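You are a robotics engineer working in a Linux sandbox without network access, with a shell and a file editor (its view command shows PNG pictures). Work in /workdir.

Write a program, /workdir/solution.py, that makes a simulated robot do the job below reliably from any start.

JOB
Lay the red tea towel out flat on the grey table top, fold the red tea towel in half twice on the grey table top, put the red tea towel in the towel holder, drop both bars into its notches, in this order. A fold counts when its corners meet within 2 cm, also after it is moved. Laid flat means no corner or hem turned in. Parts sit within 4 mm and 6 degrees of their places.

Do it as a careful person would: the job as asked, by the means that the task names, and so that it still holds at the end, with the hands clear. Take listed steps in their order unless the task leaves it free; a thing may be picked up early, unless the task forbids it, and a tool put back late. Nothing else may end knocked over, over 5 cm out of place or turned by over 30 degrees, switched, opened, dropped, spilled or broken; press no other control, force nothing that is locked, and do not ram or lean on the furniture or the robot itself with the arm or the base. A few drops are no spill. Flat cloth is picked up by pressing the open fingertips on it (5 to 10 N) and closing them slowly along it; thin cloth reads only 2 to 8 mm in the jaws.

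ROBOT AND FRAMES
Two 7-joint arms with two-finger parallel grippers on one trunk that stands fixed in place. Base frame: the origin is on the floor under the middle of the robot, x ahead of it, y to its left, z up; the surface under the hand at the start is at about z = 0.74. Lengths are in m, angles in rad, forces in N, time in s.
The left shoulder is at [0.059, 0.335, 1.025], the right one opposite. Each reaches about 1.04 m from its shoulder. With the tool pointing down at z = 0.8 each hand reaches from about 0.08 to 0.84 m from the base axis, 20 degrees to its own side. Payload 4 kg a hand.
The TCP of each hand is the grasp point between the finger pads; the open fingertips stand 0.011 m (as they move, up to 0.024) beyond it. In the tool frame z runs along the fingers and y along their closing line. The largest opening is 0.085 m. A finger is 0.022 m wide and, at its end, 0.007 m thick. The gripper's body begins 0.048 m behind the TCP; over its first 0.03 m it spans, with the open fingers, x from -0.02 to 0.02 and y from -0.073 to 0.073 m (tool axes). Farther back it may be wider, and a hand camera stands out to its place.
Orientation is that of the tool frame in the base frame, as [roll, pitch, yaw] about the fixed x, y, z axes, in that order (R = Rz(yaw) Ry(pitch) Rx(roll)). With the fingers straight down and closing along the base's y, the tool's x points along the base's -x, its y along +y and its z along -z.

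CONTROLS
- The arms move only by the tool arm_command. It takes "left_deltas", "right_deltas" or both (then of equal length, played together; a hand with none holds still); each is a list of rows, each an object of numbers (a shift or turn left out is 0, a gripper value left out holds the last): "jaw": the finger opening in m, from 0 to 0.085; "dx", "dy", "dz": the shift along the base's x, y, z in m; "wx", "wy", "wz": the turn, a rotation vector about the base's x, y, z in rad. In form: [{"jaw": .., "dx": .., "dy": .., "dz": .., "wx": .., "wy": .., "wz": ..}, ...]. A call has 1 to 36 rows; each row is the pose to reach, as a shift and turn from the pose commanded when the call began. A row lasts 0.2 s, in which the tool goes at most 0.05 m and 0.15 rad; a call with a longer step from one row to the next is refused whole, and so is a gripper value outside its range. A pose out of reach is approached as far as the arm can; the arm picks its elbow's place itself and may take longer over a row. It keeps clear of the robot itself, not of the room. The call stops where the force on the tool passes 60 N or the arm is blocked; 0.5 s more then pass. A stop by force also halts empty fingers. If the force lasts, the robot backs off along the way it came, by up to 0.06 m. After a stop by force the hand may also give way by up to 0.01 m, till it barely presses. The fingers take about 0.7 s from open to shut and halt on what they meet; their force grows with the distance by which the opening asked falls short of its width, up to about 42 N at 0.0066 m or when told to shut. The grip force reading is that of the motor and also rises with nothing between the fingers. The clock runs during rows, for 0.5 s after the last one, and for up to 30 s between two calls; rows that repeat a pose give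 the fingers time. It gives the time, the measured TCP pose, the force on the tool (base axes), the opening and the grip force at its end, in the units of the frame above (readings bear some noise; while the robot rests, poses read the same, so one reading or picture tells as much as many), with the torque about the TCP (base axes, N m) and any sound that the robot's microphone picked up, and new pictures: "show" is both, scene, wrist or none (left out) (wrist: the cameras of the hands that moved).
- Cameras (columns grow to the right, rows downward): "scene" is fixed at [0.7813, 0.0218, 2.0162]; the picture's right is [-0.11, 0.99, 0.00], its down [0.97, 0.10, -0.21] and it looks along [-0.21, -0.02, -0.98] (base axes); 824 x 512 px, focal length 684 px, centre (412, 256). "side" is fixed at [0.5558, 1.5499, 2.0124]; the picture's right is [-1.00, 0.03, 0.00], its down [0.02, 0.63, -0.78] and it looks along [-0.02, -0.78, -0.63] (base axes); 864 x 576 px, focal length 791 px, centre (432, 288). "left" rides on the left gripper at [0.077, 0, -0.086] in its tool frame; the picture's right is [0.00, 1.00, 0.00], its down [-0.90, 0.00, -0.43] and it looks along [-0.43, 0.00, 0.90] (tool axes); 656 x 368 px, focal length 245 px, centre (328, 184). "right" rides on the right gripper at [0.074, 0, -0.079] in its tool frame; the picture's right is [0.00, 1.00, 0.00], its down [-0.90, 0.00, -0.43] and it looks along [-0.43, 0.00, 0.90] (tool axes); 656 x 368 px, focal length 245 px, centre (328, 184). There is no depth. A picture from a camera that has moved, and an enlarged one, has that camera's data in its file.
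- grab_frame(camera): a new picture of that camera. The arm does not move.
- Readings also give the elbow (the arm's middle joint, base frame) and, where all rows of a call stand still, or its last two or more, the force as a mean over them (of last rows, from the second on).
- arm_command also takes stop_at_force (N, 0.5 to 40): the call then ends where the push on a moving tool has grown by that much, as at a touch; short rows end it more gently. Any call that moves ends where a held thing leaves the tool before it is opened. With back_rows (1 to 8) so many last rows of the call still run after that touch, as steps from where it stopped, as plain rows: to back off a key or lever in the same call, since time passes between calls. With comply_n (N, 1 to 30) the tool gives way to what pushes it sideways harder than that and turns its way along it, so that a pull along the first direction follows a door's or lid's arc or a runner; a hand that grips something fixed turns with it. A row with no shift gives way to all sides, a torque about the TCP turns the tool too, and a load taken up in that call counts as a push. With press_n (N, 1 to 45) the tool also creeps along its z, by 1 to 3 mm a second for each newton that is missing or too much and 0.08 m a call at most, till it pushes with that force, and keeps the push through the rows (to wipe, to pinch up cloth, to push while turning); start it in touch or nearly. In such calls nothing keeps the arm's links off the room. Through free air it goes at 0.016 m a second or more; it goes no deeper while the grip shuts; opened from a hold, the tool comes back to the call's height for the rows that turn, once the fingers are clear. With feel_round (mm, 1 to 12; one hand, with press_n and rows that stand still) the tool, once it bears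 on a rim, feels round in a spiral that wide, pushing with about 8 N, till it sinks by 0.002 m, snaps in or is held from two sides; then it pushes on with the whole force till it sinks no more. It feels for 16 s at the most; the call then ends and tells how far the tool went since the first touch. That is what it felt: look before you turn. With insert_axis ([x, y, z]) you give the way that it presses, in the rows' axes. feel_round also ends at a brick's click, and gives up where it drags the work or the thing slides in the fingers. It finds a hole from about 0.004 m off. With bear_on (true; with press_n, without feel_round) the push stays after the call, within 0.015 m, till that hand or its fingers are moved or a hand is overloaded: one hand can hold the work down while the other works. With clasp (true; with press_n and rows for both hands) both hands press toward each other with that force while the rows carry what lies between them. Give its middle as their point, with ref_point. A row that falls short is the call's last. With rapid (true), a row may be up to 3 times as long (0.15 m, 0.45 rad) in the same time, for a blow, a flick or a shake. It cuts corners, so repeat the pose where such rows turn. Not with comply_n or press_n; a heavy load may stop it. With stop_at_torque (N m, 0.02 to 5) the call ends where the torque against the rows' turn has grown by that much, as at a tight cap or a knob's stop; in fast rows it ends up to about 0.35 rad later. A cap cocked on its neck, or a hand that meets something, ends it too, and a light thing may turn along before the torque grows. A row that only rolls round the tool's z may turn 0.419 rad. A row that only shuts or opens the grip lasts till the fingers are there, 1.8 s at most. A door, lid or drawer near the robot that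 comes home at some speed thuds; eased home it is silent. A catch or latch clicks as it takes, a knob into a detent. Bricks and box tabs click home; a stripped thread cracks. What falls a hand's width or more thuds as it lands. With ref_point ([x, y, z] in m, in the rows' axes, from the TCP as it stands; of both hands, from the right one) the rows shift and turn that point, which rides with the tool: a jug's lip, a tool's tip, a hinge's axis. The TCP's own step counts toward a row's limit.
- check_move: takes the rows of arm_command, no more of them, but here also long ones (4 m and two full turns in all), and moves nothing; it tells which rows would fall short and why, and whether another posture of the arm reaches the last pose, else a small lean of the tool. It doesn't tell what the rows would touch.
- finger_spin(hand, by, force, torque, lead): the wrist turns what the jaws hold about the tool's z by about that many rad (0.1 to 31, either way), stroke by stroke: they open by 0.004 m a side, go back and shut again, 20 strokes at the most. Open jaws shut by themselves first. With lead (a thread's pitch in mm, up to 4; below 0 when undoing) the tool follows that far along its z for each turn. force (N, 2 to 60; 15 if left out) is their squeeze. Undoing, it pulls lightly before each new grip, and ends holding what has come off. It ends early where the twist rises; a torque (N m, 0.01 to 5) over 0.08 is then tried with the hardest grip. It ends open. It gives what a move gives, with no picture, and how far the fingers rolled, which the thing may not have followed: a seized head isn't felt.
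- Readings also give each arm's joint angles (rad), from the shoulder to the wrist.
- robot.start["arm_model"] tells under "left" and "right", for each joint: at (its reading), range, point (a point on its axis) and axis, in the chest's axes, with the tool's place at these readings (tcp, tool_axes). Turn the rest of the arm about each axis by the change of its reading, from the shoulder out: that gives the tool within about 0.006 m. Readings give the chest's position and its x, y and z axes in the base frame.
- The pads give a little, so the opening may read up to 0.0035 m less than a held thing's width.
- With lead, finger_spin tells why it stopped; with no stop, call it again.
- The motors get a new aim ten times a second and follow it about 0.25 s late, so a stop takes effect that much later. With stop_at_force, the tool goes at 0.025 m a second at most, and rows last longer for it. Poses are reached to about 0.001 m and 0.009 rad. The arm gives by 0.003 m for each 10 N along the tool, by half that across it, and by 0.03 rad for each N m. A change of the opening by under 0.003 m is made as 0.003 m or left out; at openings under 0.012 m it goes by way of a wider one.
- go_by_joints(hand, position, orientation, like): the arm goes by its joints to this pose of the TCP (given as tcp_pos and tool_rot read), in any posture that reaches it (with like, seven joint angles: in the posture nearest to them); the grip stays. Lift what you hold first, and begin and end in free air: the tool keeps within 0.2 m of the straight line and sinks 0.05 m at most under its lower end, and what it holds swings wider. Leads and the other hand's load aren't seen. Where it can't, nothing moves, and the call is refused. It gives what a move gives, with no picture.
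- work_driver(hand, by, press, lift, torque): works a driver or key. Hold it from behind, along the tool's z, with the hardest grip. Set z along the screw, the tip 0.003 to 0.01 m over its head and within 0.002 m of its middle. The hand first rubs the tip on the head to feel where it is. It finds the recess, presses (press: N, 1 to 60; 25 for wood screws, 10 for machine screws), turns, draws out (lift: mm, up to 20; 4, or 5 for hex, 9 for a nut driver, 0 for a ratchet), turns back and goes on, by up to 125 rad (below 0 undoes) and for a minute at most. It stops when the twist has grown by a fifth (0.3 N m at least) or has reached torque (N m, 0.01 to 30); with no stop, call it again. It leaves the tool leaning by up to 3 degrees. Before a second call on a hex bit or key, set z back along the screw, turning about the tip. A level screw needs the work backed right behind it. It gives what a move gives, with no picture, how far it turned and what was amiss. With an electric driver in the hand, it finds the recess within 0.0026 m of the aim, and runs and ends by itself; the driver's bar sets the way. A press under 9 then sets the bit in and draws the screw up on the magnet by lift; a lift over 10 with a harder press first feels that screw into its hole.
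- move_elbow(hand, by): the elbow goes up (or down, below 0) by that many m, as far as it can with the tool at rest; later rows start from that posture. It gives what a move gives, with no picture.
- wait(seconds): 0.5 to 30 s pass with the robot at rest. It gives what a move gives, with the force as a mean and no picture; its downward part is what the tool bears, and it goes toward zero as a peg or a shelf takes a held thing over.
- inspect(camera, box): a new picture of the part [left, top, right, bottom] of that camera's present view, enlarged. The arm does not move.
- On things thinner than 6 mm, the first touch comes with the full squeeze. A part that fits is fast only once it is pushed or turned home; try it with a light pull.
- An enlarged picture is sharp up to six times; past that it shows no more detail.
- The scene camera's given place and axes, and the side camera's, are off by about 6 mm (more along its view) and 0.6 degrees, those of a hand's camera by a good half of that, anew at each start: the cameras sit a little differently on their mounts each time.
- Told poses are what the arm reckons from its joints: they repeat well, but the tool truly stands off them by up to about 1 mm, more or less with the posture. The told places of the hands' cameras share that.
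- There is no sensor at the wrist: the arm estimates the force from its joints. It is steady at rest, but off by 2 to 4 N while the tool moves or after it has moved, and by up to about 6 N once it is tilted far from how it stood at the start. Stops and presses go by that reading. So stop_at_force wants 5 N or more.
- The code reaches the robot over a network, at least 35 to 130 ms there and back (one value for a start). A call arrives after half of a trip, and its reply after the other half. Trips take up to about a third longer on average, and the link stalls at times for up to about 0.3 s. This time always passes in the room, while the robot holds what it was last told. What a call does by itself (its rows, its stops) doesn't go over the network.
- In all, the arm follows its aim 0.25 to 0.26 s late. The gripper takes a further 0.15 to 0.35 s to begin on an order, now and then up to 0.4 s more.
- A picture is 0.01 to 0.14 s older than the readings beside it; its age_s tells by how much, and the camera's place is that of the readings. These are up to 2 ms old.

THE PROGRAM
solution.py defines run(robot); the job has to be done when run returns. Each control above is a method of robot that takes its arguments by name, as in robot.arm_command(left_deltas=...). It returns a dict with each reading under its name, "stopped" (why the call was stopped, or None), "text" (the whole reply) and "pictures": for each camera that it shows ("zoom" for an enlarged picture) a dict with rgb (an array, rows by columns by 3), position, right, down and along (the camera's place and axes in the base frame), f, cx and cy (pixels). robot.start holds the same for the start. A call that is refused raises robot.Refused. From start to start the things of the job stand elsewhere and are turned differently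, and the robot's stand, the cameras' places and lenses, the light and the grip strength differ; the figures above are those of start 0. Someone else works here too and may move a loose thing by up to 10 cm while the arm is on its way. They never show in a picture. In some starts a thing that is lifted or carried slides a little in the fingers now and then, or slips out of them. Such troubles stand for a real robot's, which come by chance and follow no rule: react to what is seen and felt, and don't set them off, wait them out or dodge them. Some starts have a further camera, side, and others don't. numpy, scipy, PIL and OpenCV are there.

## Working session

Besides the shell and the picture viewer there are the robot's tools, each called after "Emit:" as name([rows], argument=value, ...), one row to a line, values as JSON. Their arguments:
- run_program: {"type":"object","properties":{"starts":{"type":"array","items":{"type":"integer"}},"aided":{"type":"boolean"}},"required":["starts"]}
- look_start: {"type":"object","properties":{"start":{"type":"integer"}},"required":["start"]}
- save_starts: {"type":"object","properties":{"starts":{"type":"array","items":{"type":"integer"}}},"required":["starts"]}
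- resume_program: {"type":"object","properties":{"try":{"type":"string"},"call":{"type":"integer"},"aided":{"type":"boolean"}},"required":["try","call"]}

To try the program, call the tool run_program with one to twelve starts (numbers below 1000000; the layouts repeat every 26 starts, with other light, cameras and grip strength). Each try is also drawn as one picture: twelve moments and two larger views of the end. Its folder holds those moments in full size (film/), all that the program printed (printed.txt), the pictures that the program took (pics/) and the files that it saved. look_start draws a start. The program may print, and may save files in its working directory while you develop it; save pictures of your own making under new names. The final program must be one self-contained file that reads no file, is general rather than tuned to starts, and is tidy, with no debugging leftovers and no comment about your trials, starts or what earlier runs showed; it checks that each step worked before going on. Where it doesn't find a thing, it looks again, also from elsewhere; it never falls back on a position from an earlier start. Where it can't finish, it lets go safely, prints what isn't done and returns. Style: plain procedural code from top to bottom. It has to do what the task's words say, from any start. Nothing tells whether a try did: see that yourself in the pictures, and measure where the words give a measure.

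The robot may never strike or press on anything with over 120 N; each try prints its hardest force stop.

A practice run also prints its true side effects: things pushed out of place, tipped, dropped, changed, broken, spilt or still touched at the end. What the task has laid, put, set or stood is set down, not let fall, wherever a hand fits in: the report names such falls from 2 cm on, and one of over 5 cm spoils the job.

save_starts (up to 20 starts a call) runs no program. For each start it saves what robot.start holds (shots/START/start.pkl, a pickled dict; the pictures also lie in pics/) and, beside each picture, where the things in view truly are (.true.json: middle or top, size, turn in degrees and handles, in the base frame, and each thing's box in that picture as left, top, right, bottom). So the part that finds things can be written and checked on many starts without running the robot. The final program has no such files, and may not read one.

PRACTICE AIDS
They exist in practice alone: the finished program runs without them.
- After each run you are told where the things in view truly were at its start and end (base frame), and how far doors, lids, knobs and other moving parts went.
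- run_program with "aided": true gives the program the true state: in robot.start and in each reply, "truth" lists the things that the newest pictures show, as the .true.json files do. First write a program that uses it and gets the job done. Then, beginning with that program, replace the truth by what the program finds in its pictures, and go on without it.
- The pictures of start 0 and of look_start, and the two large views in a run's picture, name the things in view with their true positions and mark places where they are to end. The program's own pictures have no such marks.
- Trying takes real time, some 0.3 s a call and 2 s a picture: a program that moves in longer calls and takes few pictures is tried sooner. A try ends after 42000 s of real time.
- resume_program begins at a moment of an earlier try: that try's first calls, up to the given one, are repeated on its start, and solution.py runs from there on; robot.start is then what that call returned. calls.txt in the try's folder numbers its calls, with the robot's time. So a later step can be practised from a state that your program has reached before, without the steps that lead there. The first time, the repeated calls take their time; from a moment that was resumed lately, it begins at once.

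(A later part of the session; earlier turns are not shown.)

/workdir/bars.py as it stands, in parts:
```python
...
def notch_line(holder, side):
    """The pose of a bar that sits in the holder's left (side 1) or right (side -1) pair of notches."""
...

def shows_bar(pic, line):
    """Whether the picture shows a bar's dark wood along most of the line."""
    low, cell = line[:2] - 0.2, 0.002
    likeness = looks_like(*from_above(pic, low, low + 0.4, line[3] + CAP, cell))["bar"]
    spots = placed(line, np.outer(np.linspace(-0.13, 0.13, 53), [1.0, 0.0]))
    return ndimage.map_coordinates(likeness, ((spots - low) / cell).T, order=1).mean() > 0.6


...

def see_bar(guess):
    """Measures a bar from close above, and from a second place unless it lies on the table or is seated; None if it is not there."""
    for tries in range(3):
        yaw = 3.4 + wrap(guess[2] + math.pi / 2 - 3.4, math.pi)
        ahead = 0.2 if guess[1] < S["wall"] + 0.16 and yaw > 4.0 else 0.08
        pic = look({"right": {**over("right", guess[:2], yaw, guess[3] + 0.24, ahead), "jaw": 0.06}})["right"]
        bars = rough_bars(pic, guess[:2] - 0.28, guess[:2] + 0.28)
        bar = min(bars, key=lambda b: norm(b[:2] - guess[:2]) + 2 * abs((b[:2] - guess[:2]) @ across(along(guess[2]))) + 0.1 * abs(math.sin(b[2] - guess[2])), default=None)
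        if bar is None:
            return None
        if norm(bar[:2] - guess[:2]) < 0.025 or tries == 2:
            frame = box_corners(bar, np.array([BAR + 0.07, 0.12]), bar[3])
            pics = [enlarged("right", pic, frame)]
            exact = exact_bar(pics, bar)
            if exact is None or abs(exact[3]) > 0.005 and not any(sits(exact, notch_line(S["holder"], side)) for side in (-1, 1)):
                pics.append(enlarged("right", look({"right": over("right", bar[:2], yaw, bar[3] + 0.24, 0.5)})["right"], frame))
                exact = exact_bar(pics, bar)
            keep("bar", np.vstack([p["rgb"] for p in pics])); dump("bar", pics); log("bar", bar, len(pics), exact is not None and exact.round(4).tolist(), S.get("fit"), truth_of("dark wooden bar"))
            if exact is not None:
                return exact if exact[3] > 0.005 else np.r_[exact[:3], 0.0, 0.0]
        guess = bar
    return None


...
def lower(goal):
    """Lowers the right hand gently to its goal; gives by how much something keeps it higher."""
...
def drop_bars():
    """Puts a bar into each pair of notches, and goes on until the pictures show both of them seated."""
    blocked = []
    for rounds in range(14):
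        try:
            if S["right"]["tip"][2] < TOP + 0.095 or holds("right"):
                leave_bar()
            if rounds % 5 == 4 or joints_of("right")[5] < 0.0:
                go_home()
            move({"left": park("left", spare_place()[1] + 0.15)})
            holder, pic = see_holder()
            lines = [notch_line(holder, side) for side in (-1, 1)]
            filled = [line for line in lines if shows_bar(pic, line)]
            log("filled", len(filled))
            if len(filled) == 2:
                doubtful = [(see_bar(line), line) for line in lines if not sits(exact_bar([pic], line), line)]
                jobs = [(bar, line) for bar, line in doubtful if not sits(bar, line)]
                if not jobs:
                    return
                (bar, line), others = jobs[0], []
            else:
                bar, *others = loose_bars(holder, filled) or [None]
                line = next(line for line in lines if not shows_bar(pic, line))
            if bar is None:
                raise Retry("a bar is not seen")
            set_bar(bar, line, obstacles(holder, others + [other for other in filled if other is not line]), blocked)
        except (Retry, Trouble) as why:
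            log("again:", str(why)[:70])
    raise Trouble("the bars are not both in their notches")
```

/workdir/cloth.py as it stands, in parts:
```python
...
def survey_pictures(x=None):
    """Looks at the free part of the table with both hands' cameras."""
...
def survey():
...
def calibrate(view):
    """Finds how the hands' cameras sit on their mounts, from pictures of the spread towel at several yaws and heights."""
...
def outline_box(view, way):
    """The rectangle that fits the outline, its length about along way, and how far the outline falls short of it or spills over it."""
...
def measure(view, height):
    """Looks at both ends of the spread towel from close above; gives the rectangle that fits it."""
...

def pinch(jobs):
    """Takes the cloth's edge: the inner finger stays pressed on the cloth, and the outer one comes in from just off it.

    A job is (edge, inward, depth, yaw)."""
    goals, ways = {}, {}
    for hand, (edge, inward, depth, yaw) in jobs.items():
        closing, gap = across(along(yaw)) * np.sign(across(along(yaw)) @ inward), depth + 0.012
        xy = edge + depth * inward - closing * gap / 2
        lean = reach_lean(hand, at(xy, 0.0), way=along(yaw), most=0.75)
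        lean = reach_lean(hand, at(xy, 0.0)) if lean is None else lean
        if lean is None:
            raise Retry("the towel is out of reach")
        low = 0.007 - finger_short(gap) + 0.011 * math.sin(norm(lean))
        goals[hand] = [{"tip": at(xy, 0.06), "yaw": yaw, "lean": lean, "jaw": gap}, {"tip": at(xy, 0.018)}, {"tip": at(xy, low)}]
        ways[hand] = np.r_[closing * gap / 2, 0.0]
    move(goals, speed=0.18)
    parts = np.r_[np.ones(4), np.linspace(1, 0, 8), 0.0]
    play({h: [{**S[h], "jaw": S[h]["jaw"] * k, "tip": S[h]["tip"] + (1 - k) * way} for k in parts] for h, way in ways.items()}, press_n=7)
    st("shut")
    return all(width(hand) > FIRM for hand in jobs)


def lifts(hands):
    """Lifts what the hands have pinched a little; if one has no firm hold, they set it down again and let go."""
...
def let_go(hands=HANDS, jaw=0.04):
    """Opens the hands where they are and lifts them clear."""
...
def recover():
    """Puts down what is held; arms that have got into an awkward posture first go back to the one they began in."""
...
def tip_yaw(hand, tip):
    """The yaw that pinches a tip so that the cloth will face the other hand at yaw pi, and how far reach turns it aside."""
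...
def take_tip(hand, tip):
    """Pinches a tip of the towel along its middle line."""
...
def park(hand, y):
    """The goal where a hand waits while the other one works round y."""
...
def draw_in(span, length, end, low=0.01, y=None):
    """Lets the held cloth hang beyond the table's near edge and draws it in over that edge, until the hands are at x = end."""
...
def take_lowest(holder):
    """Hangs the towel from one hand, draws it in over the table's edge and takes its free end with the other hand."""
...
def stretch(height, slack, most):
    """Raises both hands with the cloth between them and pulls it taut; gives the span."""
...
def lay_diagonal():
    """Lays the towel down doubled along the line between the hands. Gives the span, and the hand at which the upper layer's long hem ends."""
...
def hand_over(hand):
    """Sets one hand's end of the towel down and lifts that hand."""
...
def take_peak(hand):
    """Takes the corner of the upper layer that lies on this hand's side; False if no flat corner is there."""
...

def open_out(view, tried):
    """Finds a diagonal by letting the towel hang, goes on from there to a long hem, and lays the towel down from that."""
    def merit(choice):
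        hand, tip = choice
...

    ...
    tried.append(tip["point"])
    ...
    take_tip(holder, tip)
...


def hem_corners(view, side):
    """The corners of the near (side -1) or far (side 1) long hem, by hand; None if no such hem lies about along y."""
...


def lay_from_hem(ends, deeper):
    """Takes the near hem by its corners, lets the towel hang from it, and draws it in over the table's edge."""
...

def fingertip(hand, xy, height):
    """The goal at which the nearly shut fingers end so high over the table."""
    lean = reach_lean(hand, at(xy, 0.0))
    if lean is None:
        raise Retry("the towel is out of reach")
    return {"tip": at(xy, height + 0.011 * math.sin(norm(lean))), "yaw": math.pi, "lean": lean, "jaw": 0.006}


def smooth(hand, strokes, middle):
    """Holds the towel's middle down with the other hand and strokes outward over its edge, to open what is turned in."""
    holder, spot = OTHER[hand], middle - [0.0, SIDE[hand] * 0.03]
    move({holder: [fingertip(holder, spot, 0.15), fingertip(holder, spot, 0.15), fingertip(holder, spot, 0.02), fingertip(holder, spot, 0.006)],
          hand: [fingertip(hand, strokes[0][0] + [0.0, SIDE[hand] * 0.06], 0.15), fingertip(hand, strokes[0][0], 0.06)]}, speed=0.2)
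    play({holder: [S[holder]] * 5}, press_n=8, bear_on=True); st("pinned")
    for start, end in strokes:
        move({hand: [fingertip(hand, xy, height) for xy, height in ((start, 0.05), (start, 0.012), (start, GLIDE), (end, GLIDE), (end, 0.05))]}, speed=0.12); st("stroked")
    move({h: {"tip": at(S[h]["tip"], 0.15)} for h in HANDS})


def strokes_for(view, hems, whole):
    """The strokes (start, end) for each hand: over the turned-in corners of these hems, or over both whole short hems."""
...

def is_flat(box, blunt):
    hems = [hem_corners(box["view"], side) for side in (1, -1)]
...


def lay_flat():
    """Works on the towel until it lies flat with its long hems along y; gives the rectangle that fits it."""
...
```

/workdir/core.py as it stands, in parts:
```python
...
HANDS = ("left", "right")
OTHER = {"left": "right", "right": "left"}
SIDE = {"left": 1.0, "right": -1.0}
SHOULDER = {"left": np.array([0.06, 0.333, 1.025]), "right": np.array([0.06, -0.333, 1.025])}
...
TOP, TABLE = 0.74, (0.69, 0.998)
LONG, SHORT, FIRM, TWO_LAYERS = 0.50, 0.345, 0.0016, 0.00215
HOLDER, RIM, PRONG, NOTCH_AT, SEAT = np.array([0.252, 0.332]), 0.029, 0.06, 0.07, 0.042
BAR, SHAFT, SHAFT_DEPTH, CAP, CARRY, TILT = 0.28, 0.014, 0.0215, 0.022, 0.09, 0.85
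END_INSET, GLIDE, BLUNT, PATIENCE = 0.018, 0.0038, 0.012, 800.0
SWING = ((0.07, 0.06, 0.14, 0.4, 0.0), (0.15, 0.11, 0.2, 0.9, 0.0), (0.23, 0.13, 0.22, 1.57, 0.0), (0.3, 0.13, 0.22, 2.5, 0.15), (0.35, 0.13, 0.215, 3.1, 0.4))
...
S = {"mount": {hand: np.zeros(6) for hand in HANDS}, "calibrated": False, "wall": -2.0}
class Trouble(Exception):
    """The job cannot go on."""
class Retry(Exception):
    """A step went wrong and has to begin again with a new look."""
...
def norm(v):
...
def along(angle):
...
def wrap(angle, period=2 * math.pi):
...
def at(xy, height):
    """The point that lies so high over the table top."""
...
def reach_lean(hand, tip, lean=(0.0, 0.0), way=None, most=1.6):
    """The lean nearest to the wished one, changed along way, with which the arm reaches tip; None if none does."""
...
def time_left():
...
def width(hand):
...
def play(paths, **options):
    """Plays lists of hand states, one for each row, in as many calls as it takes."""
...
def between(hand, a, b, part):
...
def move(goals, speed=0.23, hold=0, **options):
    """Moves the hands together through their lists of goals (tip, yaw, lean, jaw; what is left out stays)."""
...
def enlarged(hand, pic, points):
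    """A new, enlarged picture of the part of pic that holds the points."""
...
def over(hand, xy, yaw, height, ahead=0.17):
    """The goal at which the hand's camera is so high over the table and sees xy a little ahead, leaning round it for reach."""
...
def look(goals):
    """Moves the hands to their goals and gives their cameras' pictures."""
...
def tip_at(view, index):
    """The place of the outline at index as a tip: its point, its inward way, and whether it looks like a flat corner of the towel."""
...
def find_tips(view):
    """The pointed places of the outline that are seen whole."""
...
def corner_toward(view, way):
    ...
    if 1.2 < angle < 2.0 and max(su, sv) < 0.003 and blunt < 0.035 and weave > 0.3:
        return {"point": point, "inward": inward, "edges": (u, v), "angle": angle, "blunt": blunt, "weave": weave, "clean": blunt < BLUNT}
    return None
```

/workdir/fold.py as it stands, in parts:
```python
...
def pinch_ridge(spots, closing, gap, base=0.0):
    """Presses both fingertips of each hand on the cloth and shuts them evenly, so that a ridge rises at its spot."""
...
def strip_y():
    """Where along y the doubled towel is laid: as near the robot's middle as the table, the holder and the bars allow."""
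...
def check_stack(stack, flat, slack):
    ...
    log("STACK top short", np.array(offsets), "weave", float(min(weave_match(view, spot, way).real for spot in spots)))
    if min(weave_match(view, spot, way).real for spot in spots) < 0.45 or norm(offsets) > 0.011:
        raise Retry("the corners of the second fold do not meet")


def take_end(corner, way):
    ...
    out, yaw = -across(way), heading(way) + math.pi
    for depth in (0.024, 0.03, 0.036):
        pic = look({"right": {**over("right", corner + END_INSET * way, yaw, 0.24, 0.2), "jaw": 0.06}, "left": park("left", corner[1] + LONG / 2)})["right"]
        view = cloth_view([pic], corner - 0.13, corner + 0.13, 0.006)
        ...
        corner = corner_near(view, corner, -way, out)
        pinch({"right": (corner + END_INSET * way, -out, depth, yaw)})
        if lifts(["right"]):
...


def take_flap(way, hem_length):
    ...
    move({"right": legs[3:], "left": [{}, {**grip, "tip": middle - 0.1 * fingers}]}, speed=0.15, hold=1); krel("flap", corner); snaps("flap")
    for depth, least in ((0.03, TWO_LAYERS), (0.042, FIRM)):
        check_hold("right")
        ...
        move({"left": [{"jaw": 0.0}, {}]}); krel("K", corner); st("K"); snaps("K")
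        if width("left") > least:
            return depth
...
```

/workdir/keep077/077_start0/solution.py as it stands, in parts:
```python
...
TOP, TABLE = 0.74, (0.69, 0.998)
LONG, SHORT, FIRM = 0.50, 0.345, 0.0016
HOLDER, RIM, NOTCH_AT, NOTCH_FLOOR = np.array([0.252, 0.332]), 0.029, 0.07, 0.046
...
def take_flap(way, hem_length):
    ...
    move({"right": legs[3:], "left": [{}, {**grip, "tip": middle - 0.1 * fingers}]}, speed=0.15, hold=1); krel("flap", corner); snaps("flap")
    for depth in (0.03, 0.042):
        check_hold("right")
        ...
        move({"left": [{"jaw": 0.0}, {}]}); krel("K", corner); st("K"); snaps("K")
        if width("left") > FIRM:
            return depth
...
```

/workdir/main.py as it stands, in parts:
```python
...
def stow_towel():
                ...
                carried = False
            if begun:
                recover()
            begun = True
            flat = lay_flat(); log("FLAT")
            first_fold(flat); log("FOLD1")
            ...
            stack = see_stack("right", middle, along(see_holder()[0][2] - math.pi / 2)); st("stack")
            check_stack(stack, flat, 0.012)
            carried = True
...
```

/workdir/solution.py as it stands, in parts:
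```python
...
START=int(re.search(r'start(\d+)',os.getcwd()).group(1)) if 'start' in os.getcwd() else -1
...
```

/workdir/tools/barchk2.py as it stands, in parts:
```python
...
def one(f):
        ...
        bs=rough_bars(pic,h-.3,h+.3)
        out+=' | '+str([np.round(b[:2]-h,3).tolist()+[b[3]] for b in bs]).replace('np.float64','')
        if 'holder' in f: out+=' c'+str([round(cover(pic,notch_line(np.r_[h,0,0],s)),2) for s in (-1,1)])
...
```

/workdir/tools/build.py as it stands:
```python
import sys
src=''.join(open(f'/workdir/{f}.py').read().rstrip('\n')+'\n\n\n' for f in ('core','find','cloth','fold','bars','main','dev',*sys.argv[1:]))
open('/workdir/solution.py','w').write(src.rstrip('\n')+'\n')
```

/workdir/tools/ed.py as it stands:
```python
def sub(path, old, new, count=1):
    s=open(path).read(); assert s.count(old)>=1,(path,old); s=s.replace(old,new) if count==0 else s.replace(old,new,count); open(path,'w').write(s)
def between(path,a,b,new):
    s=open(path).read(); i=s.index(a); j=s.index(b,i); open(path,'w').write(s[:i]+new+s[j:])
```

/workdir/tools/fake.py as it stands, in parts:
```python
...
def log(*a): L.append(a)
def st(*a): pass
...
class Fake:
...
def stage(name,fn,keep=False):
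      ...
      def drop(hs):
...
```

```bash
cd /workdir; cat tools/story.py; for d in keep078/*; do echo "== $d"; python3 tools/story.py $d 2>&1 | cut -c1-1500; done
```

```text
import sys,re
for r in sys.argv[1:]:
    t=0; out=[]
    for l in open(r+'/log.txt').read().split('\n'):
        m=re.match(r'\[(\w+)\] t=([\d.]+)',l)
        if m: t=int(float(m.group(2)))
        l=re.sub(r'0\.(\d{3})\d*',lambda m:str(int(m.group(1))),l.strip())
        if l.startswith('spread'): out.append(f'\n  {t}s sp'+l[7:])
        elif l.startswith(('hems','blunt','diagonal','hem span','weak','again','AGAIN','FLAT','FOLD','IN','BARS','TROUBLE','STACK','bow','lift:')): out.append(l[:75].replace('strokes ','').replace("'",'').replace(', ',',').replace('left: ','L').replace('right: ','R').replace('diagonal span','D').replace('hem span','H'))
        elif l.startswith('box'): out.append('box('+','.join(l.split(']')[1].split('[')[0].split()[1:])+')')
    print('==',r.split('/')[-1],' '.join(out))
== keep078/078_start1
== 078_start1 
  15s sp229 D 590 H 457 
  103s sp905 
  124s sp911 box(484,321,6,15) hems [[2,4]] {} 
  149s sp1.0213 box(491,356,8,7) hems [[4,3],[9,4]] {L1} 
  164s sp1.0255 box(492,357,5,7) hems [[3,2],[5,4]] {} 
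  192s sp1.0319 box(495,358,4,3) box(493,358,5,4) blunt [[5,5],[0,1]] FLAT bow [-3,-2] [246,-246] FOLD1 box(496,181,6,4) box(494,180,6,5) lift: stopped in row 4 (right hand): the held thing left the tool; the comm weak lift: stopped in row 4 (right hand): the held thing left the tool; the comm weak FOLD2 box(237,189,11,8) STACK top short [-1,-11] weave 332 AGAIN: the corners of the second fold do not meet 
  314s sp272 weak weak weak again: a tip of the towel cannot be pinched 
  393s sp179 D 580 H 438 
  482s sp875 box(473,313,11,25) hems [[7,3]] {} 
  507s sp1.0044 box(486,354,10,7) hems [[4,2],[2,12]] {R1} TROUBLE time cap
== keep078/078_start11
== 078_start11 
  15s sp205 D 590 H 452 
  103s sp864 
  124s sp869 box(488,303,9,10) hems [[3,3]] {} 
  149s sp1.036 box(497,358,10,4) hems [[0,1],[15,5]] {L1} 
  164s sp792 D 591 H 439 
  259s sp885 box(486,314,22,15) hems [[1,3]] {} 
  283s sp1.034 box(497,358,11,6) hems [[1,1],[17,5]] {L1} 
  297s sp771 D 583 H 440 
  385s sp887 box(485,312,15,14) hems [[1,7]] {} 
  410s sp954 box(496,329,11,13) hems [[15,5]] {L1} 
  425s sp726 D 591 H 436 
  511s sp867 box(483,307,22,17) hems [[0,4]] {} TROUBLE time cap
== keep078/078_start13
== 078_start13 
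  16s sp192 weak D 577 H 426 
  116s sp828 
  134s sp821 box(459,302,19,40) hems [[4,2]] {} 
  162s sp1.0097 box(489,353,10,10) hems [[1,3],[4,12]] {R1} 
  178s sp792 weak D 589 H 437 
  270s sp870 box(473,313,12,15) hems [[4,1]] {} 
  299s sp1.0095 box(488,356,8,5) hems [[0,0],[3,10]] {R1} 
  315s sp817 D 589 weak H 424 
  417s sp865 box(468,313,14,35) hems [[4,3]] {} 
  446s sp1.0181 box(0.49,357,8,5) hems [[1,0],[5,13]] {R1} 
  461s sp782 weak D 566 TROUBLE time cap
== keep078/078_start15
== 078_start15 
  13s sp216 weak D 587 H 437 
  113s sp885 
  134s sp860 box(478,305,10,18) hems [[3,5]] {} lift: stopped in row 4 (right hand): the held thing left the tool; the comm weak 
  148s sp883 box(488,310,16,12) hems [[1,3]] {} 
  172s sp915 box(493,317,6,24) hems [[7,12]] {R1} 
  186s sp705 D 589 H 437 
  277s sp877 box(481,310,12,29) hems [[3,3]] {} 
  301s sp1.0122 box(490,353,9,7) hems [[1,4],[5,11]] {R1} 
  316s sp810 D 590 H 438 
  401s sp869 box(476,308,10,0.02) hems [[8,3]] {} 
  426s sp1.0181 box(491,354,9,7) hems [[2,1],[4,10]] {R1} 
  442s sp805 weak D 579 TROUBLE time cap
== keep078/078_start17
== 078_start17 
  15s sp215 D 430 D 590 D 591 H 452 
  188s sp925 
  211s sp926 box(493,323,7,4) hems [[2,9]] {} 
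  237s sp1.0277 box(493,358,6,4) hems [[1,4],[5,4]] {} 
  264s sp1.0281 box(493,357,5,5) box(491,358,5,6) blunt [[7,1],[2,4]] FLAT bow [-4,-3] [245,-246] FOLD1 box(496,178,8,7) box(493,177,8,7) FOLD2 box(237,185,6,8) STACK top short [-0.0,1] weave 510 IN box(247,182,4,3) STACK top short [-1,3] weave 570 BARS
== keep078/078_start18
== 078_start18 
  15s sp209 D 591 H 421 
  111s sp896 
  133s sp885 box(460,327,21,23) hems [[4,3]] {} 
  162s sp1.0267 box(493,358,8,4) hems [[2,2],[12,4]] {L1} 
  177s sp355 D 593 H 448 
  261s sp964 box(483,333,19,20) hems [[3,3]] {} 
  287s sp950 box(492,329,7,16) hems [[13,3]] {L1} 
  302s sp358 D 568 H 450 
  390s sp988 box(484,350,10,9) hems [[4,11]] {} 
  416s sp1.0131 box(491,353,10,9) hems [[1,6],[8,4]] {} 
  442s sp1.0285 box(497,356,8,4) box(496,356,8,4) blunt [[4,0],[1,7]] FLAT bow [-5,-1] [248,-248] FOLD1 box(500,180,5,5) box(497,178,4,5) FOLD2 box(233,183,15,9) AGAIN: the layers of the second fold do not lie on each other 
  518s sp257 TROUBLE time cap
== keep078/078_start2
== 078_start2 
  15s sp185 weak D 582 H 437 
  112s sp984 
  131s sp992 box(483,350,0.01,12) hems [[2,4]] {} 
  156s sp958 box(494,330,7,29) hems [[4,9]] {} 
  181s sp1.0278 box(496,355,5,5) hems [[4,11],[3,3]] {} 
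  206s sp946 box(494,326,5,25) hems [[1,8]] {} 
  234s sp1.0311 box(495,357,5,4) box(493,357,6,4) blunt [[1,14],[2,2]] box(495,357,5,4) hems [[2,13],[3,3]] {L5,R6} 
  298s sp951 box(478,350,31,14) hems [[2,12],[4,3]] {} 
  323s sp950 box(494,327,6,32) hems [[0,4]] {} 
  349s sp1.0284 D 580 H 436 
  435s sp877 box(477,0.31,12,12) hems [[4,6]] {} 
  462s sp1.0321 box(495,358,7,4) hems [[0,10],[7,3]] {} 
  488s sp947 box(494,327,6,27) hems [[4,6]] {} 
  513s sp1.0292 box(496,356,6,4) hems [[1,11],[4,4]] {L5,R5} TROUBLE time cap
== keep078/078_start3
== 078_start3 
  15s sp176 D 453 D 590 H 453 
  152s sp909 
  175s sp905 box(484,321,11,10) hems [[14,3]] {L1} 
  188s sp920 box(488,324,11,6) hems [[6,2]] {} 
  214s sp1.0298 box(494,358,8,4) hems [[10,3],[4,14]] {L1,R1} 
  240s sp823 D 591 H 451 
  326s sp891 box(480,317,10,12) hems [[4,5]] {} 
  351s sp1.0238 box(493,355,8,6) hems [[12,3],[3,7]] {L1} 
  365s sp1.0218 box(493,355,7,6) hems [[12,2],[4,11]] {} 
  390s sp1.0346 box(495,359,7,4) box(493,360,7,4) blunt [[1,12],[1,1]] box(495,359,7,4) hems [[3,11],[3,2]] {R1} 
  408s sp998 box(483,354,10,10) box(481,355,10,10) blunt [[0,9],[2,1]] box(483,354,10,10) hems [[2,8],[3,2]] {} 
  434s sp1.0216 box(490,357,8,8) box(489,357,8,8) blunt [[12,0],[2,6]] box(490,357,8,8) hems [[12,0],[3,5]] {L6,R5} 
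  497s sp901 box(470,327,49,33) hems [[4,5]] {} TROUBLE time cap
== keep078/078_start4
== 078_start4 
  15s sp212 weak D 592 H 416 
  131s sp915 
  150s sp899 box(454,334,18,21) hems [[3,3]] {} 
  178s sp1.0234 box(492,358,7,5) hems [[0,0],[3,11]] {R1} 
  192s sp790 D 577 H 405 
  285s sp880 box(474,314,10,37) hems [[2,2]] {} 
  313s sp1.0242 box(493,358,7,4) hems [[0,0],[4,10]] {R1} 
  327s sp812 D 572 H 437 
  415s sp889 box(480,313,10,30) hems [[3,2]] {} 
  444s sp1.022 box(494,355,7,5) hems [[1,0],[4,10]] {R1} 
  458s sp792 D 591 TROUBLE time cap
== keep078/078_start5
== 078_start5 
  11s sp168 D 576 H 442 
  90s sp848 
  112s sp862 box(481,304,23,15) hems [[2,13]] {R1} 
  126s sp878 box(479,315,10,17) hems [[1,6]] {} 
  153s sp1.0006 box(486,354,8,7) hems [[0,5],[3,5]] {} 
  179s sp1.0335 box(495,358,5,5) box(494,357,5,4) blunt [[0,1],[2,5]] FLAT bow [-0,-3] [246,-247] FOLD1 box(496,181,6,7) box(495,179,6,7) FOLD2 box(249,178,3,4) STACK top short [2,-1] weave 602 IN box(247,177,3,3) STACK top short [2,0.0] weave 596 again: stopped in row 13 (right hand): the held thing left the tool; the co again: stopped in row 14 (right hand): the force on the tool passed its lim again: the fingers met something beside the bar again: stopped in row 14 (right hand): the held thing left the tool; the co again: the fingers met something beside the bar again: the fingers met something beside the bar again: stopped in row 14 (right hand): the force on the tool passed its lim again: stopped in row 14 (right hand): the held thing left the tool; the co TROUBLE the bars are not both in their notches
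== keep078/078_start6
== 078_start6 
  10s sp218 D 590 weak H 435 
  111s sp858 
  129s sp853 box(473,305,13,14) hems [[1,3]] {} 
  155s sp1.0168 box(491,355,8,6) hems [[4,11],[9,4]] {} 
  179s sp1.0252 box(497,354,7,6) box(494,352,7,7) blunt [[7,0],[3,2]] FLAT bow [-3,-3] [247,-247] FOLD1 box(499,179,5,6) box(495,177,5,6) lift: stopped in row 4 (right hand): the held thing left the tool; the comm weak FOLD2 AGAIN: the folded towel is not seen whole 
  292s sp248 D 435 D 438 D 437 D 432 
  472s sp530 D 453 TROUBLE time cap
== keep078/078_start8
== 078_start8 
  15s sp205 D 589 weak H 412 
  112s sp919 
  137s sp915 box(471,323,22,23) hems [[4,3]] {} 
  165s sp1.0242 box(493,357,10,5) hems [[2,0],[15,3]] {L1} 
  181s sp777 D 587 D 591 H 421 
  316s sp848 box(475,305,24,19) hems [[1,3]] {} 
  344s sp942 box(493,328,11,11) hems [[13,0]] {L1} 
  358s sp778 D 564 H 393 
  445s sp851 box(471,309,26,30) hems [[3,4]] {} lift: stopped in row 4 (left hand): the held thing left the tool; the comma weak 
  460s sp881 box(486,314,30,28) hems [[3,0]] {} 
  485s sp1.0164 box(493,351,6,6) hems [[3,2],[1,6]] {} 
  510s sp1.032 box(497,357,9,4) box(495,357,9,4) blunt [[12,1],[2,2]] box(497,357,9,4) hems [[13,2],[3,3]] {L1} TROUBLE time cap
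```

```bash
cd /workdir; for d in keep077/* keep078/*; do k=$(grep "^\[K\]" $d/log.txt | sed 's/.*l:\[[^]]*\] y[-0-9]* w=\([0-9.]*\).*/\1/' | tr '\n' ' '); [ -n "$k" ] && echo "$(basename $d) K: $k | $(grep '^depth\|^shift \[' $d/log.txt | grep -o 'depth [0-9.]*' | tr '\n' ' ') | $(grep -A3 '^FOLD2' $d/log.txt >/dev/null; grep -A12 '^FOLD2' $d/log.txt | grep -m1 '^gaps')| $(grep -A12 '^IN' $d/log.txt | grep -m1 '^gaps')"; done
```

```text
077_start0 K: 0.0023  | depth 0.0318  | gaps [0.01, 0.002, 0.014, 0.002, 0.013, 0.004]| gaps [0.007, 0.001, 0.012, 0.004, 0.01, 0.006]
077_start11 K: 0.002  | depth 0.0123  | gaps [0.009, 0.169, 0.143, 0.024, 0.026, 0.146]| gaps [0.009, 0.166, 0.144, 0.023, 0.026, 0.15]
077_start13 K: 0.0024  | depth 0.028  | gaps [0.002, 0.008, 0.009, 0.017, 0.016, 0.01]| gaps [0.002, 0.023, 0.008, 0.026, 0.024, 0.009]
077_start14 K: 0.0024  | depth 0.031  | gaps [0.011, 0.003, 0.014, 0.002, 0.013, 0.004]| gaps [0.01, 0.002, 0.013, 0.003, 0.011, 0.005]
077_start16 K: 0.0029  | depth 0.0338  | gaps [0.017, 0.004, 0.02, 0.005, 0.017, 0.005]| gaps [0.016, 0.003, 0.019, 0.004, 0.017, 0.003]
077_start18 K: 0.0024  | depth 0.0338  | gaps [0.006, 0.006, 0.014, 0.01, 0.01, 0.016]| gaps [0.02, 0.006, 0.027, 0.01, 0.025, 0.015]
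077_start2 K: 0.0015 0.0015  |  | | 
077_start7 K: 0.0024  | depth 0.0285  | gaps [0.007, 0.005, 0.012, 0.004, 0.01, 0.007]| gaps [0.007, 0.001, 0.012, 0.006, 0.012, 0.006]
078_start1 K: 0.0021 0.0021  | depth 0.042  | gaps [0.007, 0.204, 0.184, 0.028, 0.022, 0.178]| 
078_start17 K: 0.0023  | depth 0.0365  | gaps [0.016, 0.006, 0.016, 0.005, 0.013, 0.007]| gaps [0.016, 0.006, 0.016, 0.011, 0.012, 0.014]
078_start18 K: 0.0024  | depth 0.0358  | gaps [0.005, 0.01, 0.016, 0.014, 0.011, 0.018]| 
078_start5 K: 0.0023  | depth 0.0338  | gaps [0.01, 0.001, 0.017, 0.006, 0.016, 0.008]| gaps [0.004, 0.001, 0.013, 0.008, 0.012, 0.009]
078_start6 K: 0.0021 0.0021  | depth 0.0545  | gaps [0.096, 0.008, 0.084, 0.176, 0.089, 0.17]| 
```

```bash
cd /workdir; for f in core find cloth fold bars main; do cp $f.py tools/${f}_082.py; done; python3 - <<'E'
exec(open('tools/ed.py').read())
# bars
sub('bars.py','''def see_bar(guess):
''','''def bar_picture(bar, aslant):
    """A close picture of a bar, from nearly straight above or aslant from one side; from the other side if the wall is in the way."""
    yaw = 3.4 + wrap(bar[2] + math.pi / 2 - 3.4, math.pi)
    ahead = 0.5 if aslant else 0.2 if bar[1] < S["wall"] + 0.16 and yaw > 4.0 else 0.08
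    try:
        return look({"right": {**over("right", bar[:2], yaw, bar[3] + 0.24, ahead), "jaw": 0.06}})["right"]
    except Retry:
        return look({"right": {**over("right", bar[:2], yaw - math.copysign(math.pi, yaw - 2.8), bar[3] + 0.24, ahead), "jaw": 0.06}})["right"]


def see_bar(guess):
''')
sub('bars.py','''        yaw = 3.4 + wrap(guess[2] + math.pi / 2 - 3.4, math.pi)
        ahead = 0.2 if guess[1] < S["wall"] + 0.16 and yaw > 4.0 else 0.08
        pic = look({"right": {**over("right", guess[:2], yaw, guess[3] + 0.24, ahead), "jaw": 0.06}})["right"]
''','''        pic = bar_picture(guess, False)
''')
sub('bars.py','''enlarged("right", look({"right": over("right", bar[:2], yaw, bar[3] + 0.24, 0.5)})["right"], frame)''','''enlarged("right", bar_picture(bar, True), frame)''')
sub('bars.py','''def shows_bar(pic, line):
    """Whether the picture shows a bar's dark wood along most of the line."""''','''def bar_share(pic, line):
    """Along what share of the line the picture shows a bar's dark wood."""''')
sub('bars.py','''order=1).mean() > 0.6''','''order=1).mean()''')
sub('bars.py','''            lines = [notch_line(holder, side) for side in (-1, 1)]
            filled = [line for line in lines if shows_bar(pic, line)]
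''','''            lines = [notch_line(holder, side) for side in (-1, 1)]
            shares = [bar_share(pic, line) for line in lines]
            filled = [line for line, share in zip(lines, shares) if share > 0.6]
''')
sub('bars.py','''                line = next(line for line in lines if not shows_bar(pic, line))
''','''                line = lines[int(shares[0] > min(0.6, shares[1] + 0.1))]
''')
# cloth
sub('core.py','LONG, SHORT, FIRM, TWO_LAYERS = 0.50, 0.345, 0.0016, 0.00215','LONG, SHORT, FIRM = 0.50, 0.345, 0.0016')
sub('core.py','END_INSET, GLIDE, BLUNT, PATIENCE = 0.018, 0.0038, 0.012, 800.0','END_INSET, GLIDE, PATIENCE = 0.018, 0.0038, 1000.0')
sub('core.py','''"blunt": blunt, "weave": weave, "clean": blunt < BLUNT}''','''"blunt": blunt, "weave": weave, "clean": blunt < 0.012}''')
sub('cloth.py','''def pinch(jobs):
    """Takes the cloth's edge: the inner finger stays pressed on the cloth, and the outer one comes in from just off it.

    A job is (edge, inward, depth, yaw)."""''','''def pinch(jobs, tilt=0.0):
    """Takes the cloth's edge: the inner finger stays pressed on the cloth, and the outer one comes in from just off it.

    A job is (edge, inward, depth, yaw). A tilt sets the outer finger lower."""''')
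sub('cloth.py','''lean = reach_lean(hand, at(xy, 0.0), way=along(yaw), most=0.75)''','''lean = reach_lean(hand, at(xy, 0.0), tilt * closing, along(yaw), 0.75)''')
between('cloth.py','def open_out(view, tried):','def hem_corners','''def take_best_tip(view, tried):
    """Pinches the tip of a heap that is most likely a corner and has not been tried yet; gives the hand."""
    def merit(choice):
        hand, tip = choice
        return (0.5 * tip["clean"] + tip["plain"] - tip["bulk"] + 4 * norm(tip["point"] - view["middle"]) + 1.5 * tip["point"][0]
                - 0.7 * tip_yaw(hand, tip)[1] - norm(tip["point"] - SHOULDER[hand][:2]) - sum(norm(tip["point"] - p) < 0.04 for p in tried))

    tips = find_tips(view) or [tip_at(view, np.argmax(view["outline"] @ along(a))) for a in range(6)]
    hand, tip = max(((h, t) for h in HANDS for t in tips), key=merit)
    tried.append(tip["point"])
    move({OTHER[hand]: park(OTHER[hand], tip["point"][1])})
    take_tip(hand, tip)
    return hand


def take_top(view):
    """Pinches the top layer alone at the outline's near left end, where a folded towel has its corners; gives the hand."""
    depth = ndimage.distance_transform_edt(view["mask"]) * view["cell"]
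    points = np.argwhere(depth >= min(0.025, depth.max())) * view["cell"] + view["low"]
    spot = points[np.argmin(points @ [1.0, -1.0])]
    hand = "left" if spot[1] > 0.0 else "right"
    move({OTHER[hand]: park(OTHER[hand], spot[1])})
    for gap in (0.03, 0.036):
        pinch_ridge({hand: spot}, [1.0, -1.0], gap, 0.006)
        if lifts([hand]):
            return hand
    raise Retry("the towel's top layer cannot be pinched")


def open_out(holder):
    """Finds a diagonal by letting the held towel hang, goes on from there to a long hem, and lays the towel down from that."""
    spans = []
    while len(spans) < 4 and sum(span < 0.5 for span in spans) < 2:
        take_lowest(holder)
        span, keeper = lay_diagonal()
        spans.append(span)
        diagonal = span > math.hypot(LONG, SHORT) - (0.05 if keeper == holder else 0.1)
        holder = keeper if diagonal else OTHER[holder]
        hand_over(OTHER[holder])
        if diagonal and take_peak(OTHER[holder]):
            span = stretch(0.39, 0.38, LONG)
            log("hem span", span); st("taut")
            draw_in(span, SHORT, S["table"]["front"] + SHORT - 0.015, 0.014)
            let_go()
            return
    raise Retry("the towel does not open")


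''')
between('cloth.py','def fingertip(hand, xy, height):','def is_flat','''def fingertip(hand, xy, height):
    """The goal at which the shut fingers end so high over the table."""
    lean = reach_lean(hand, at(xy, 0.0))
    if lean is None:
        raise Retry("the towel is out of reach")
    return {"tip": at(xy, height + 0.011 * math.sin(norm(lean))), "yaw": math.pi, "lean": lean, "jaw": 0.0}


def smooth(hand, corner, middle):
    """Holds the towel's middle down with the other hand and strokes outward over a turned-in corner, to open it."""
    holder, spot = OTHER[hand], middle - [0.0, SIDE[hand] * 0.03]
    start, end, back = (corner["point"] + inset * corner["inward"] for inset in (0.075, 0.002, 0.018))
    move({holder: [fingertip(holder, spot, height) for height in (0.15, 0.15, 0.02, 0.006)],
          hand: [fingertip(hand, start + [0.0, SIDE[hand] * 0.06], 0.15), fingertip(hand, start, 0.05)]}, speed=0.2)
    play({holder: [S[holder]] * 5}, press_n=8, bear_on=True); st("pinned")
    move({hand: [fingertip(hand, xy, height) for xy, height in ((start, 0.012), (start, GLIDE), (end, GLIDE), (back, 0.02), (back, 0.05))]}, speed=0.12); st("stroked")
    move({h: {"tip": at(S[h]["tip"], 0.15)} for h in HANDS})


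''')
s=open('cloth.py').read(); i=s.index('def lay_flat():')
open('cloth.py','w').write(s[:i]+'''def lay_flat(folded):
    """Works on the towel until it lies flat with its long hems along y; gives the rectangle that fits it.

    It is laid from one long hem and then from the other, so that no corner stays curled from the first pinches."""
    lays, misses, tried, settled, smoothed = 0, 0, [], False, False
    while time_left():
        try:
            view = survey()
            spread, near = view["area"] / (LONG * SHORT), hem_corners(view, -1)
            log("spread", spread)
            if spread > 0.8 and not S["calibrated"]:
                calibrate(view)
            elif not near or spread < (0.8 if lays else 0.62) or misses == 3 or lays == 7:
                lays, misses, settled, smoothed = 0, 0, False, False
                by_top, folded = folded, not folded
                open_out(take_top(view) if by_top else take_best_tip(view, tried))
                folded = False
            elif settled and spread > 0.97 and is_flat(box := measure(view, 0.002), 0.012 if lays < 3 else 0.0135 if lays < 5 else 0.015):
                return box
            else:
                outline_box(view, [0.0, 1.0]); log("hems", [[round(c["blunt"], 4) for c in hem.values()] for hem in (hem_corners(view, 1), near) if hem])
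                turned_in = [h for h in HANDS if near[h]["blunt"] > (0.016 if lays else 0.0125) and lays != 1 and not smoothed]
                for hand in turned_in:
                    smooth(hand, near[hand], view["middle"]); log("stroke", hand)
                smoothed = bool(turned_in)
                if not turned_in:
                    settled = lays > 1 or (lays > 0 and spread > 0.98)
                    lays, misses = (lays + 1, 0) if lay_from_hem(near, 0.004 * misses) else (lays, misses + 1)
        except Retry as why:
            log("again:", why)
            misses = min(misses + 1, 3)
            recover()
    raise Trouble("the towel does not lie flat")
''')
# fold
sub('fold.py','''    for depth in (0.024, 0.03, 0.036):
        pic =''','''    for depth, tilt in ((0.024, 0.0), (0.024, 0.06), (0.027, 0.1)):
        pic =''')
sub('fold.py','''-out, depth, yaw)})''','''-out, depth, yaw)}, tilt)''')
sub('fold.py','''    for depth, least in ((0.03, TWO_LAYERS), (0.042, FIRM)):''','''    for depth in (0.03, 0.042):''')
sub('fold.py','''if width("left") > least:''','''if width("left") > FIRM:''')
sub('fold.py','''for spot in spots) < 0.45 or''','''for spot in spots) < 0.43 or''')
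sub('main.py','check_stack(stack, flat, 0.012)','check_stack(stack, flat, 0.02)')
sub('main.py','''            if begun:
                recover()
            begun = True
            flat = lay_flat(); log("FLAT")''','''            if begun:
                recover()
            again, begun = begun, True
            flat = lay_flat(again); log("FLAT")''')
open('devredo.py','w').write('''P['cap']=560
FORCE={0:'holder',9:'holder',14:'holder',30:'holder',7:'stack',12:'stack',37:'stack'}
_cih,_ih,_lf=check_in_holder,into_holder,lay_flat
def lay_flat(again):
    if again: FORCE.pop(START,None)
    return _lf(again)
def check_in_holder(flat):
    _cih(flat)
    if FORCE.get(START)=='holder': FORCE.pop(START); raise Retry('forced')
_cs=check_stack
def check_stack(stack,flat,slack):
    _cs(stack,flat,slack)
    if FORCE.get(START)=='stack': FORCE.pop(START); raise Retry('forced')
''')
E
sed -i "s/'hems','blunt'/'stroke','hems','blunt'/" tools/story.py
python3 tools/build.py devredo; python3 tools/names.py solution.py; sed -n 60,100p tools/fake.py | cut -c1-260
```

```text
unused: ['V', '_ih', 'jaws', 'on_plane', 'restore', 'saved_view', 'set_table', 'sidelook', 'zoom']
  only=sys.argv[1].split(',') if len(sys.argv)>1 else None
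  for kv in sys.argv[2:]: P[kv.split('=')[0]]=float(kv.split('=')[1])
  want=lambda k: only is None or k in only
  for i in LAY:
    tb=setup(i); T=S['table']; print(tb,end='')
    stage('sv',survey_pictures); m=np.array([T['front']+SHORT/2,T['middle']])
    ends={h:dict(point=np.array([T['front']-.02,T['middle']+k*.245]),inward=unit([1,-k]),clean=False) for h,k in SIDE.items()}; fars={h:dict(point=np.array([T['front']+.335,T['middle']+k*.245]),inward=unit([-1,-k]),clean=False) for h,k in SIDE.items()}
    if want('flat'):
      _zv,_ft=zone_view,find_tips
      zone_view=lambda *a:None; show=lambda *a,**k:None
      for holder in HANDS:
        def seq():
            global find_tips,zone_view
            move({OTHER[holder]: park(OTHER[holder], T['middle'])})
            take_tip(holder,dict(point=np.array([tb[0]-.1,T['middle']+.05*SIDE[holder]]),inward=along(1.0+i),clean=True))
            y=np.clip(0.0,T['middle']-.15,T['middle']+.15)
            globals()['free_end']=lambda *a:dict(point=np.array([T['near']+.07,y]),inward=along(0.2*SIDE[holder]),clean=True)
            take_lowest(holder); zone_view=lambda *a:None
            lay_diagonal(); k=HANDS[i%2]; hand_over(OTHER[k])
            find_tips=lambda v:[dict(point=S[k]['tip'][:2]+[-.26,-SIDE[k]*.39],inward=unit([1,SIDE[k]*.2]),clean=True,angle=1.5,weave=1)]; zone_view=lambda *a:1
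            take_peak(OTHER[k]); zone_view=lambda *a:None
            span=stretch(.39,.38,LONG); draw_in(span,SHORT,T['front']+SHORT-.015,.014); let_go(); survey_pictures()
        stage('open'+holder[0],seq)
      zone_view,find_tips=_zv,_ft
      stage('cal',lambda:[look({h: over(h, m+[0,SIDE[h]*.16], side_yaw(h) + SIDE[h] * by, height, 0.2) for h in HANDS}) for by, height in ((0.0, 0.26), (math.pi / 2, 0.3), (math.pi, 0.26), (math.pi, 0.44), (math.pi / 2, 0.44))]+[survey_pictures(),look({h: over
      stage('hem',lambda:lay_from_hem(ends,0.0))
      for whole in (0,1):
        survey_pictures()
        for h,ls in strokes_for(None,[fars,ends],whole).items():
          t0=S['robot'].t; stage('sm'+h[0],lambda:smooth(h,ls,m)); print(f'({S["robot"].t-t0:.0f})',end='')
      def drop(hs):
        move(pair(T['near']+.08,.39,.38,yaw=math.pi,lean=(0,0),jaw=0.0))
        for h in hs: S[h]['jaw']=0.04
        put_down()
      stage('pd',lambda:[drop(x) for x in ([],['left'],['right'])])
    if want('fold'):
      middle_end=lambda b,h:b['middle']+SIDE[h]*b['way']*.246
      stage('f1',lambda:[survey_pictures(),first_fold(dict(middle=m,way=np.array([0,1.]),length=LONG,breadth=SHORT))])
      m=np.array([T['front']+SHORT/4,strip_y()]); survey_pictures(); look({h: over(h, m+[0,SIDE[h]*.2], side_yaw(h), 0.27, 0.2) for h in HANDS})
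      def see_stack(hand,middle,way,base=0.0):
        look({hand: {**over(hand, middle, math.pi + wrap(heading(way) - math.pi / 2, math.pi), 0.32, 0.2), "jaw": 0.085}}); return dict(middle=middle,way=way,length=.246,breadth=.178,view=0)
```

```bash
cd /workdir; python3 - <<'E'
exec(open('tools/ed.py').read())
between('tools/fake.py','      for whole in (0,1):','      def drop(hs):','''      for h in HANDS:
        survey_pictures(); stage('sm'+h[0],lambda:smooth(h,ends[h],m))
      for lo,sz in (([T['front']-.01,strip_y()],(175,250)),([T['front']+.1,T['middle']-.1],(200,200))):
        survey_pictures(); stage('top',lambda:take_top(dict(mask=np.pad(np.ones(sz),2),cell=.001,low=np.array(lo)))); let_go()
''')
E
grep -n "shows_bar" tools/*.py | grep -v "_0[0-9][0-9]" | head -3; timeout 560 python3 tools/fake.py flat,fold 2>&1 | tail -13 | sed 's/np.float64//g' | cut -c1-330
```

```text
(0.678, -0.424) sv: openl:e2d6 openr:e1 cal:e1 hem: sml: smr: top: top: pd: f1: K:g49 f2:g37 lk: in:w31[([0.002, -0.102], 1)] fb:
(0.578, -0.374) sv: openl:[r4 0.09]e1 openr:[r4 0.09]e2d7 cal:e2d5 hem: sml: smr: top: top: pd:e1 f1:e1 K:g49 f2:g37 lk: in:w24[([0.0, -0.103], 0)] fb:
(0.678, 0.026) sv: openl:e2d7 openr: cal:e1d6 hem: sml: smr: top: top: pd: f1:e1 K:g49 f2:g39 lk: in:w22[([0.003, -0.105], 2)] fb:
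(0.778, 0.026) sv: openl: openr:e1 cal: hem: sml: smr: top: top: pd: f1: K:g49 f2:g37 lk: in:w23e1[([0.003, -0.104], 2)] fb:
(0.578, -0.174) sv: openl:[l4 0.08]e3d7 openr:[r4 0.09]e1 cal:e2 hem: sml: smr: top: top: pd: f1:[r4 0.10] K:g49 f2:g37 lk: in:w26[([0.001, -0.101], 0)] fb:
(0.728, -0.324) sv: openl:e4 openr: cal:e2d5 hem: sml: smr: top: top: pd: f1: K:g49e1 f2:g37 lk: in:w28[([0.002, -0.101], 1)] fb:
(0.728, -0.024) sv: openl: openr: cal:e3 hem:e1 sml: smr: top: top: pd: f1: K:g49 f2:g39 lk: in:w23[([0.003, -0.104], 2)] fb:
(0.628, -0.024) sv:e2 openl:e1 openr: cal:e2d5 hem: sml: smr: top: top: pd: f1: K:g49 f2:g37 lk: in:w25[([0.002, -0.102], 1)] fb:
(0.678, -0.074) sv:[r7 0.09]e1d5 openl:e4d7 openr: cal:e1d6 hem:e1 sml: smr: top: top: pd: f1: K:g49 f2:g37 lk: in:w22[([0.003, -0.105], 2)] fb:
(0.578, -0.274) sv: openl:[l4 0.09]e3 openr:[r4 0.08]e5 cal: hem: sml: smr: top: top: pd: f1:[r4 0.10]e1 K:g49 f2:g33 lk: in:w24[([0.001, -0.103], 0)] fb:
(0.778, -0.224) sv: openl:e1d4 openr: cal:e1 hem: sml: smr: top: top: pd: f1: K:g49 f2:g37 lk: in:w25[([0.003, -0.104], 2)] fb:
(0.628, -0.224) sv: openl:e5d7 openr:[r4 0.08]e2d7 cal:e2 hem: sml: smr: top: top: pd: f1: K:g49 f2:g33 lk: in:w25[([0.002, -0.102], 1)] fb:
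(0.778, -0.124) sv: openl:e1 openr:e1 cal: hem: sml: smr: top: top: pd: f1: K:g49 f2:g35 lk: in:w23[([0.003, -0.104], 2)] fb:
```

```bash
cd /workdir; cat > /tmp/flow.py <<'E'
import os; os.chdir('/tmp')
exec(open('/workdir/solution.py').read())
import random
def log(*a): pass
S['now']={'time_s':0}; S['calibrated']=True; out=[]
def survey():
    S['now']['time_s']+=25; return {'area':random.choice([.3,.9,1.02,1.02,1.02])*LONG*SHORT,'middle':np.zeros(2)}
hem_corners=lambda v,s:{h:{'blunt':random.choice([.003,.003,.003,.02])} for h in HANDS}
outline_box=lambda *a:None; measure=lambda *a:'BOX'; is_flat=lambda b,l:out.append(('flat?',l)) or random.random()<.5
take_top=lambda v:out.append('top'); take_best_tip=lambda v,t:out.append('tip'); recover=lambda:None
def open_out(h):
    if random.random()<.3: out.append('fail'); raise Retry('x')
smooth=lambda *a:out.append('sm'); lay_from_hem=lambda *a:out.append('lay') or True
for k in range(5):
    S['now']['time_s']=0; out.clear(); print(lay_flat(k%2==1),out)
E
python3 /tmp/flow.py | cut -c1-300
```

```text
BOX ['sm', 'sm', 'lay', 'lay', 'lay', ('flat?', 0.0135)]
BOX ['top', 'tip', 'fail', 'sm', 'lay', 'lay', ('flat?', 0.012), 'sm', 'sm', ('flat?', 0.012), 'lay', 'sm', 'lay', ('flat?', 0.0135), 'sm', 'sm', ('flat?', 0.0135)]
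BOX ['lay', 'lay', ('flat?', 0.012)]
BOX ['sm', 'lay', 'lay', 'sm', 'lay', 'lay', 'sm', ('flat?', 0.0135), 'lay', ('flat?', 0.015)]
BOX ['sm', 'lay', 'lay', ('flat?', 0.012)]
```

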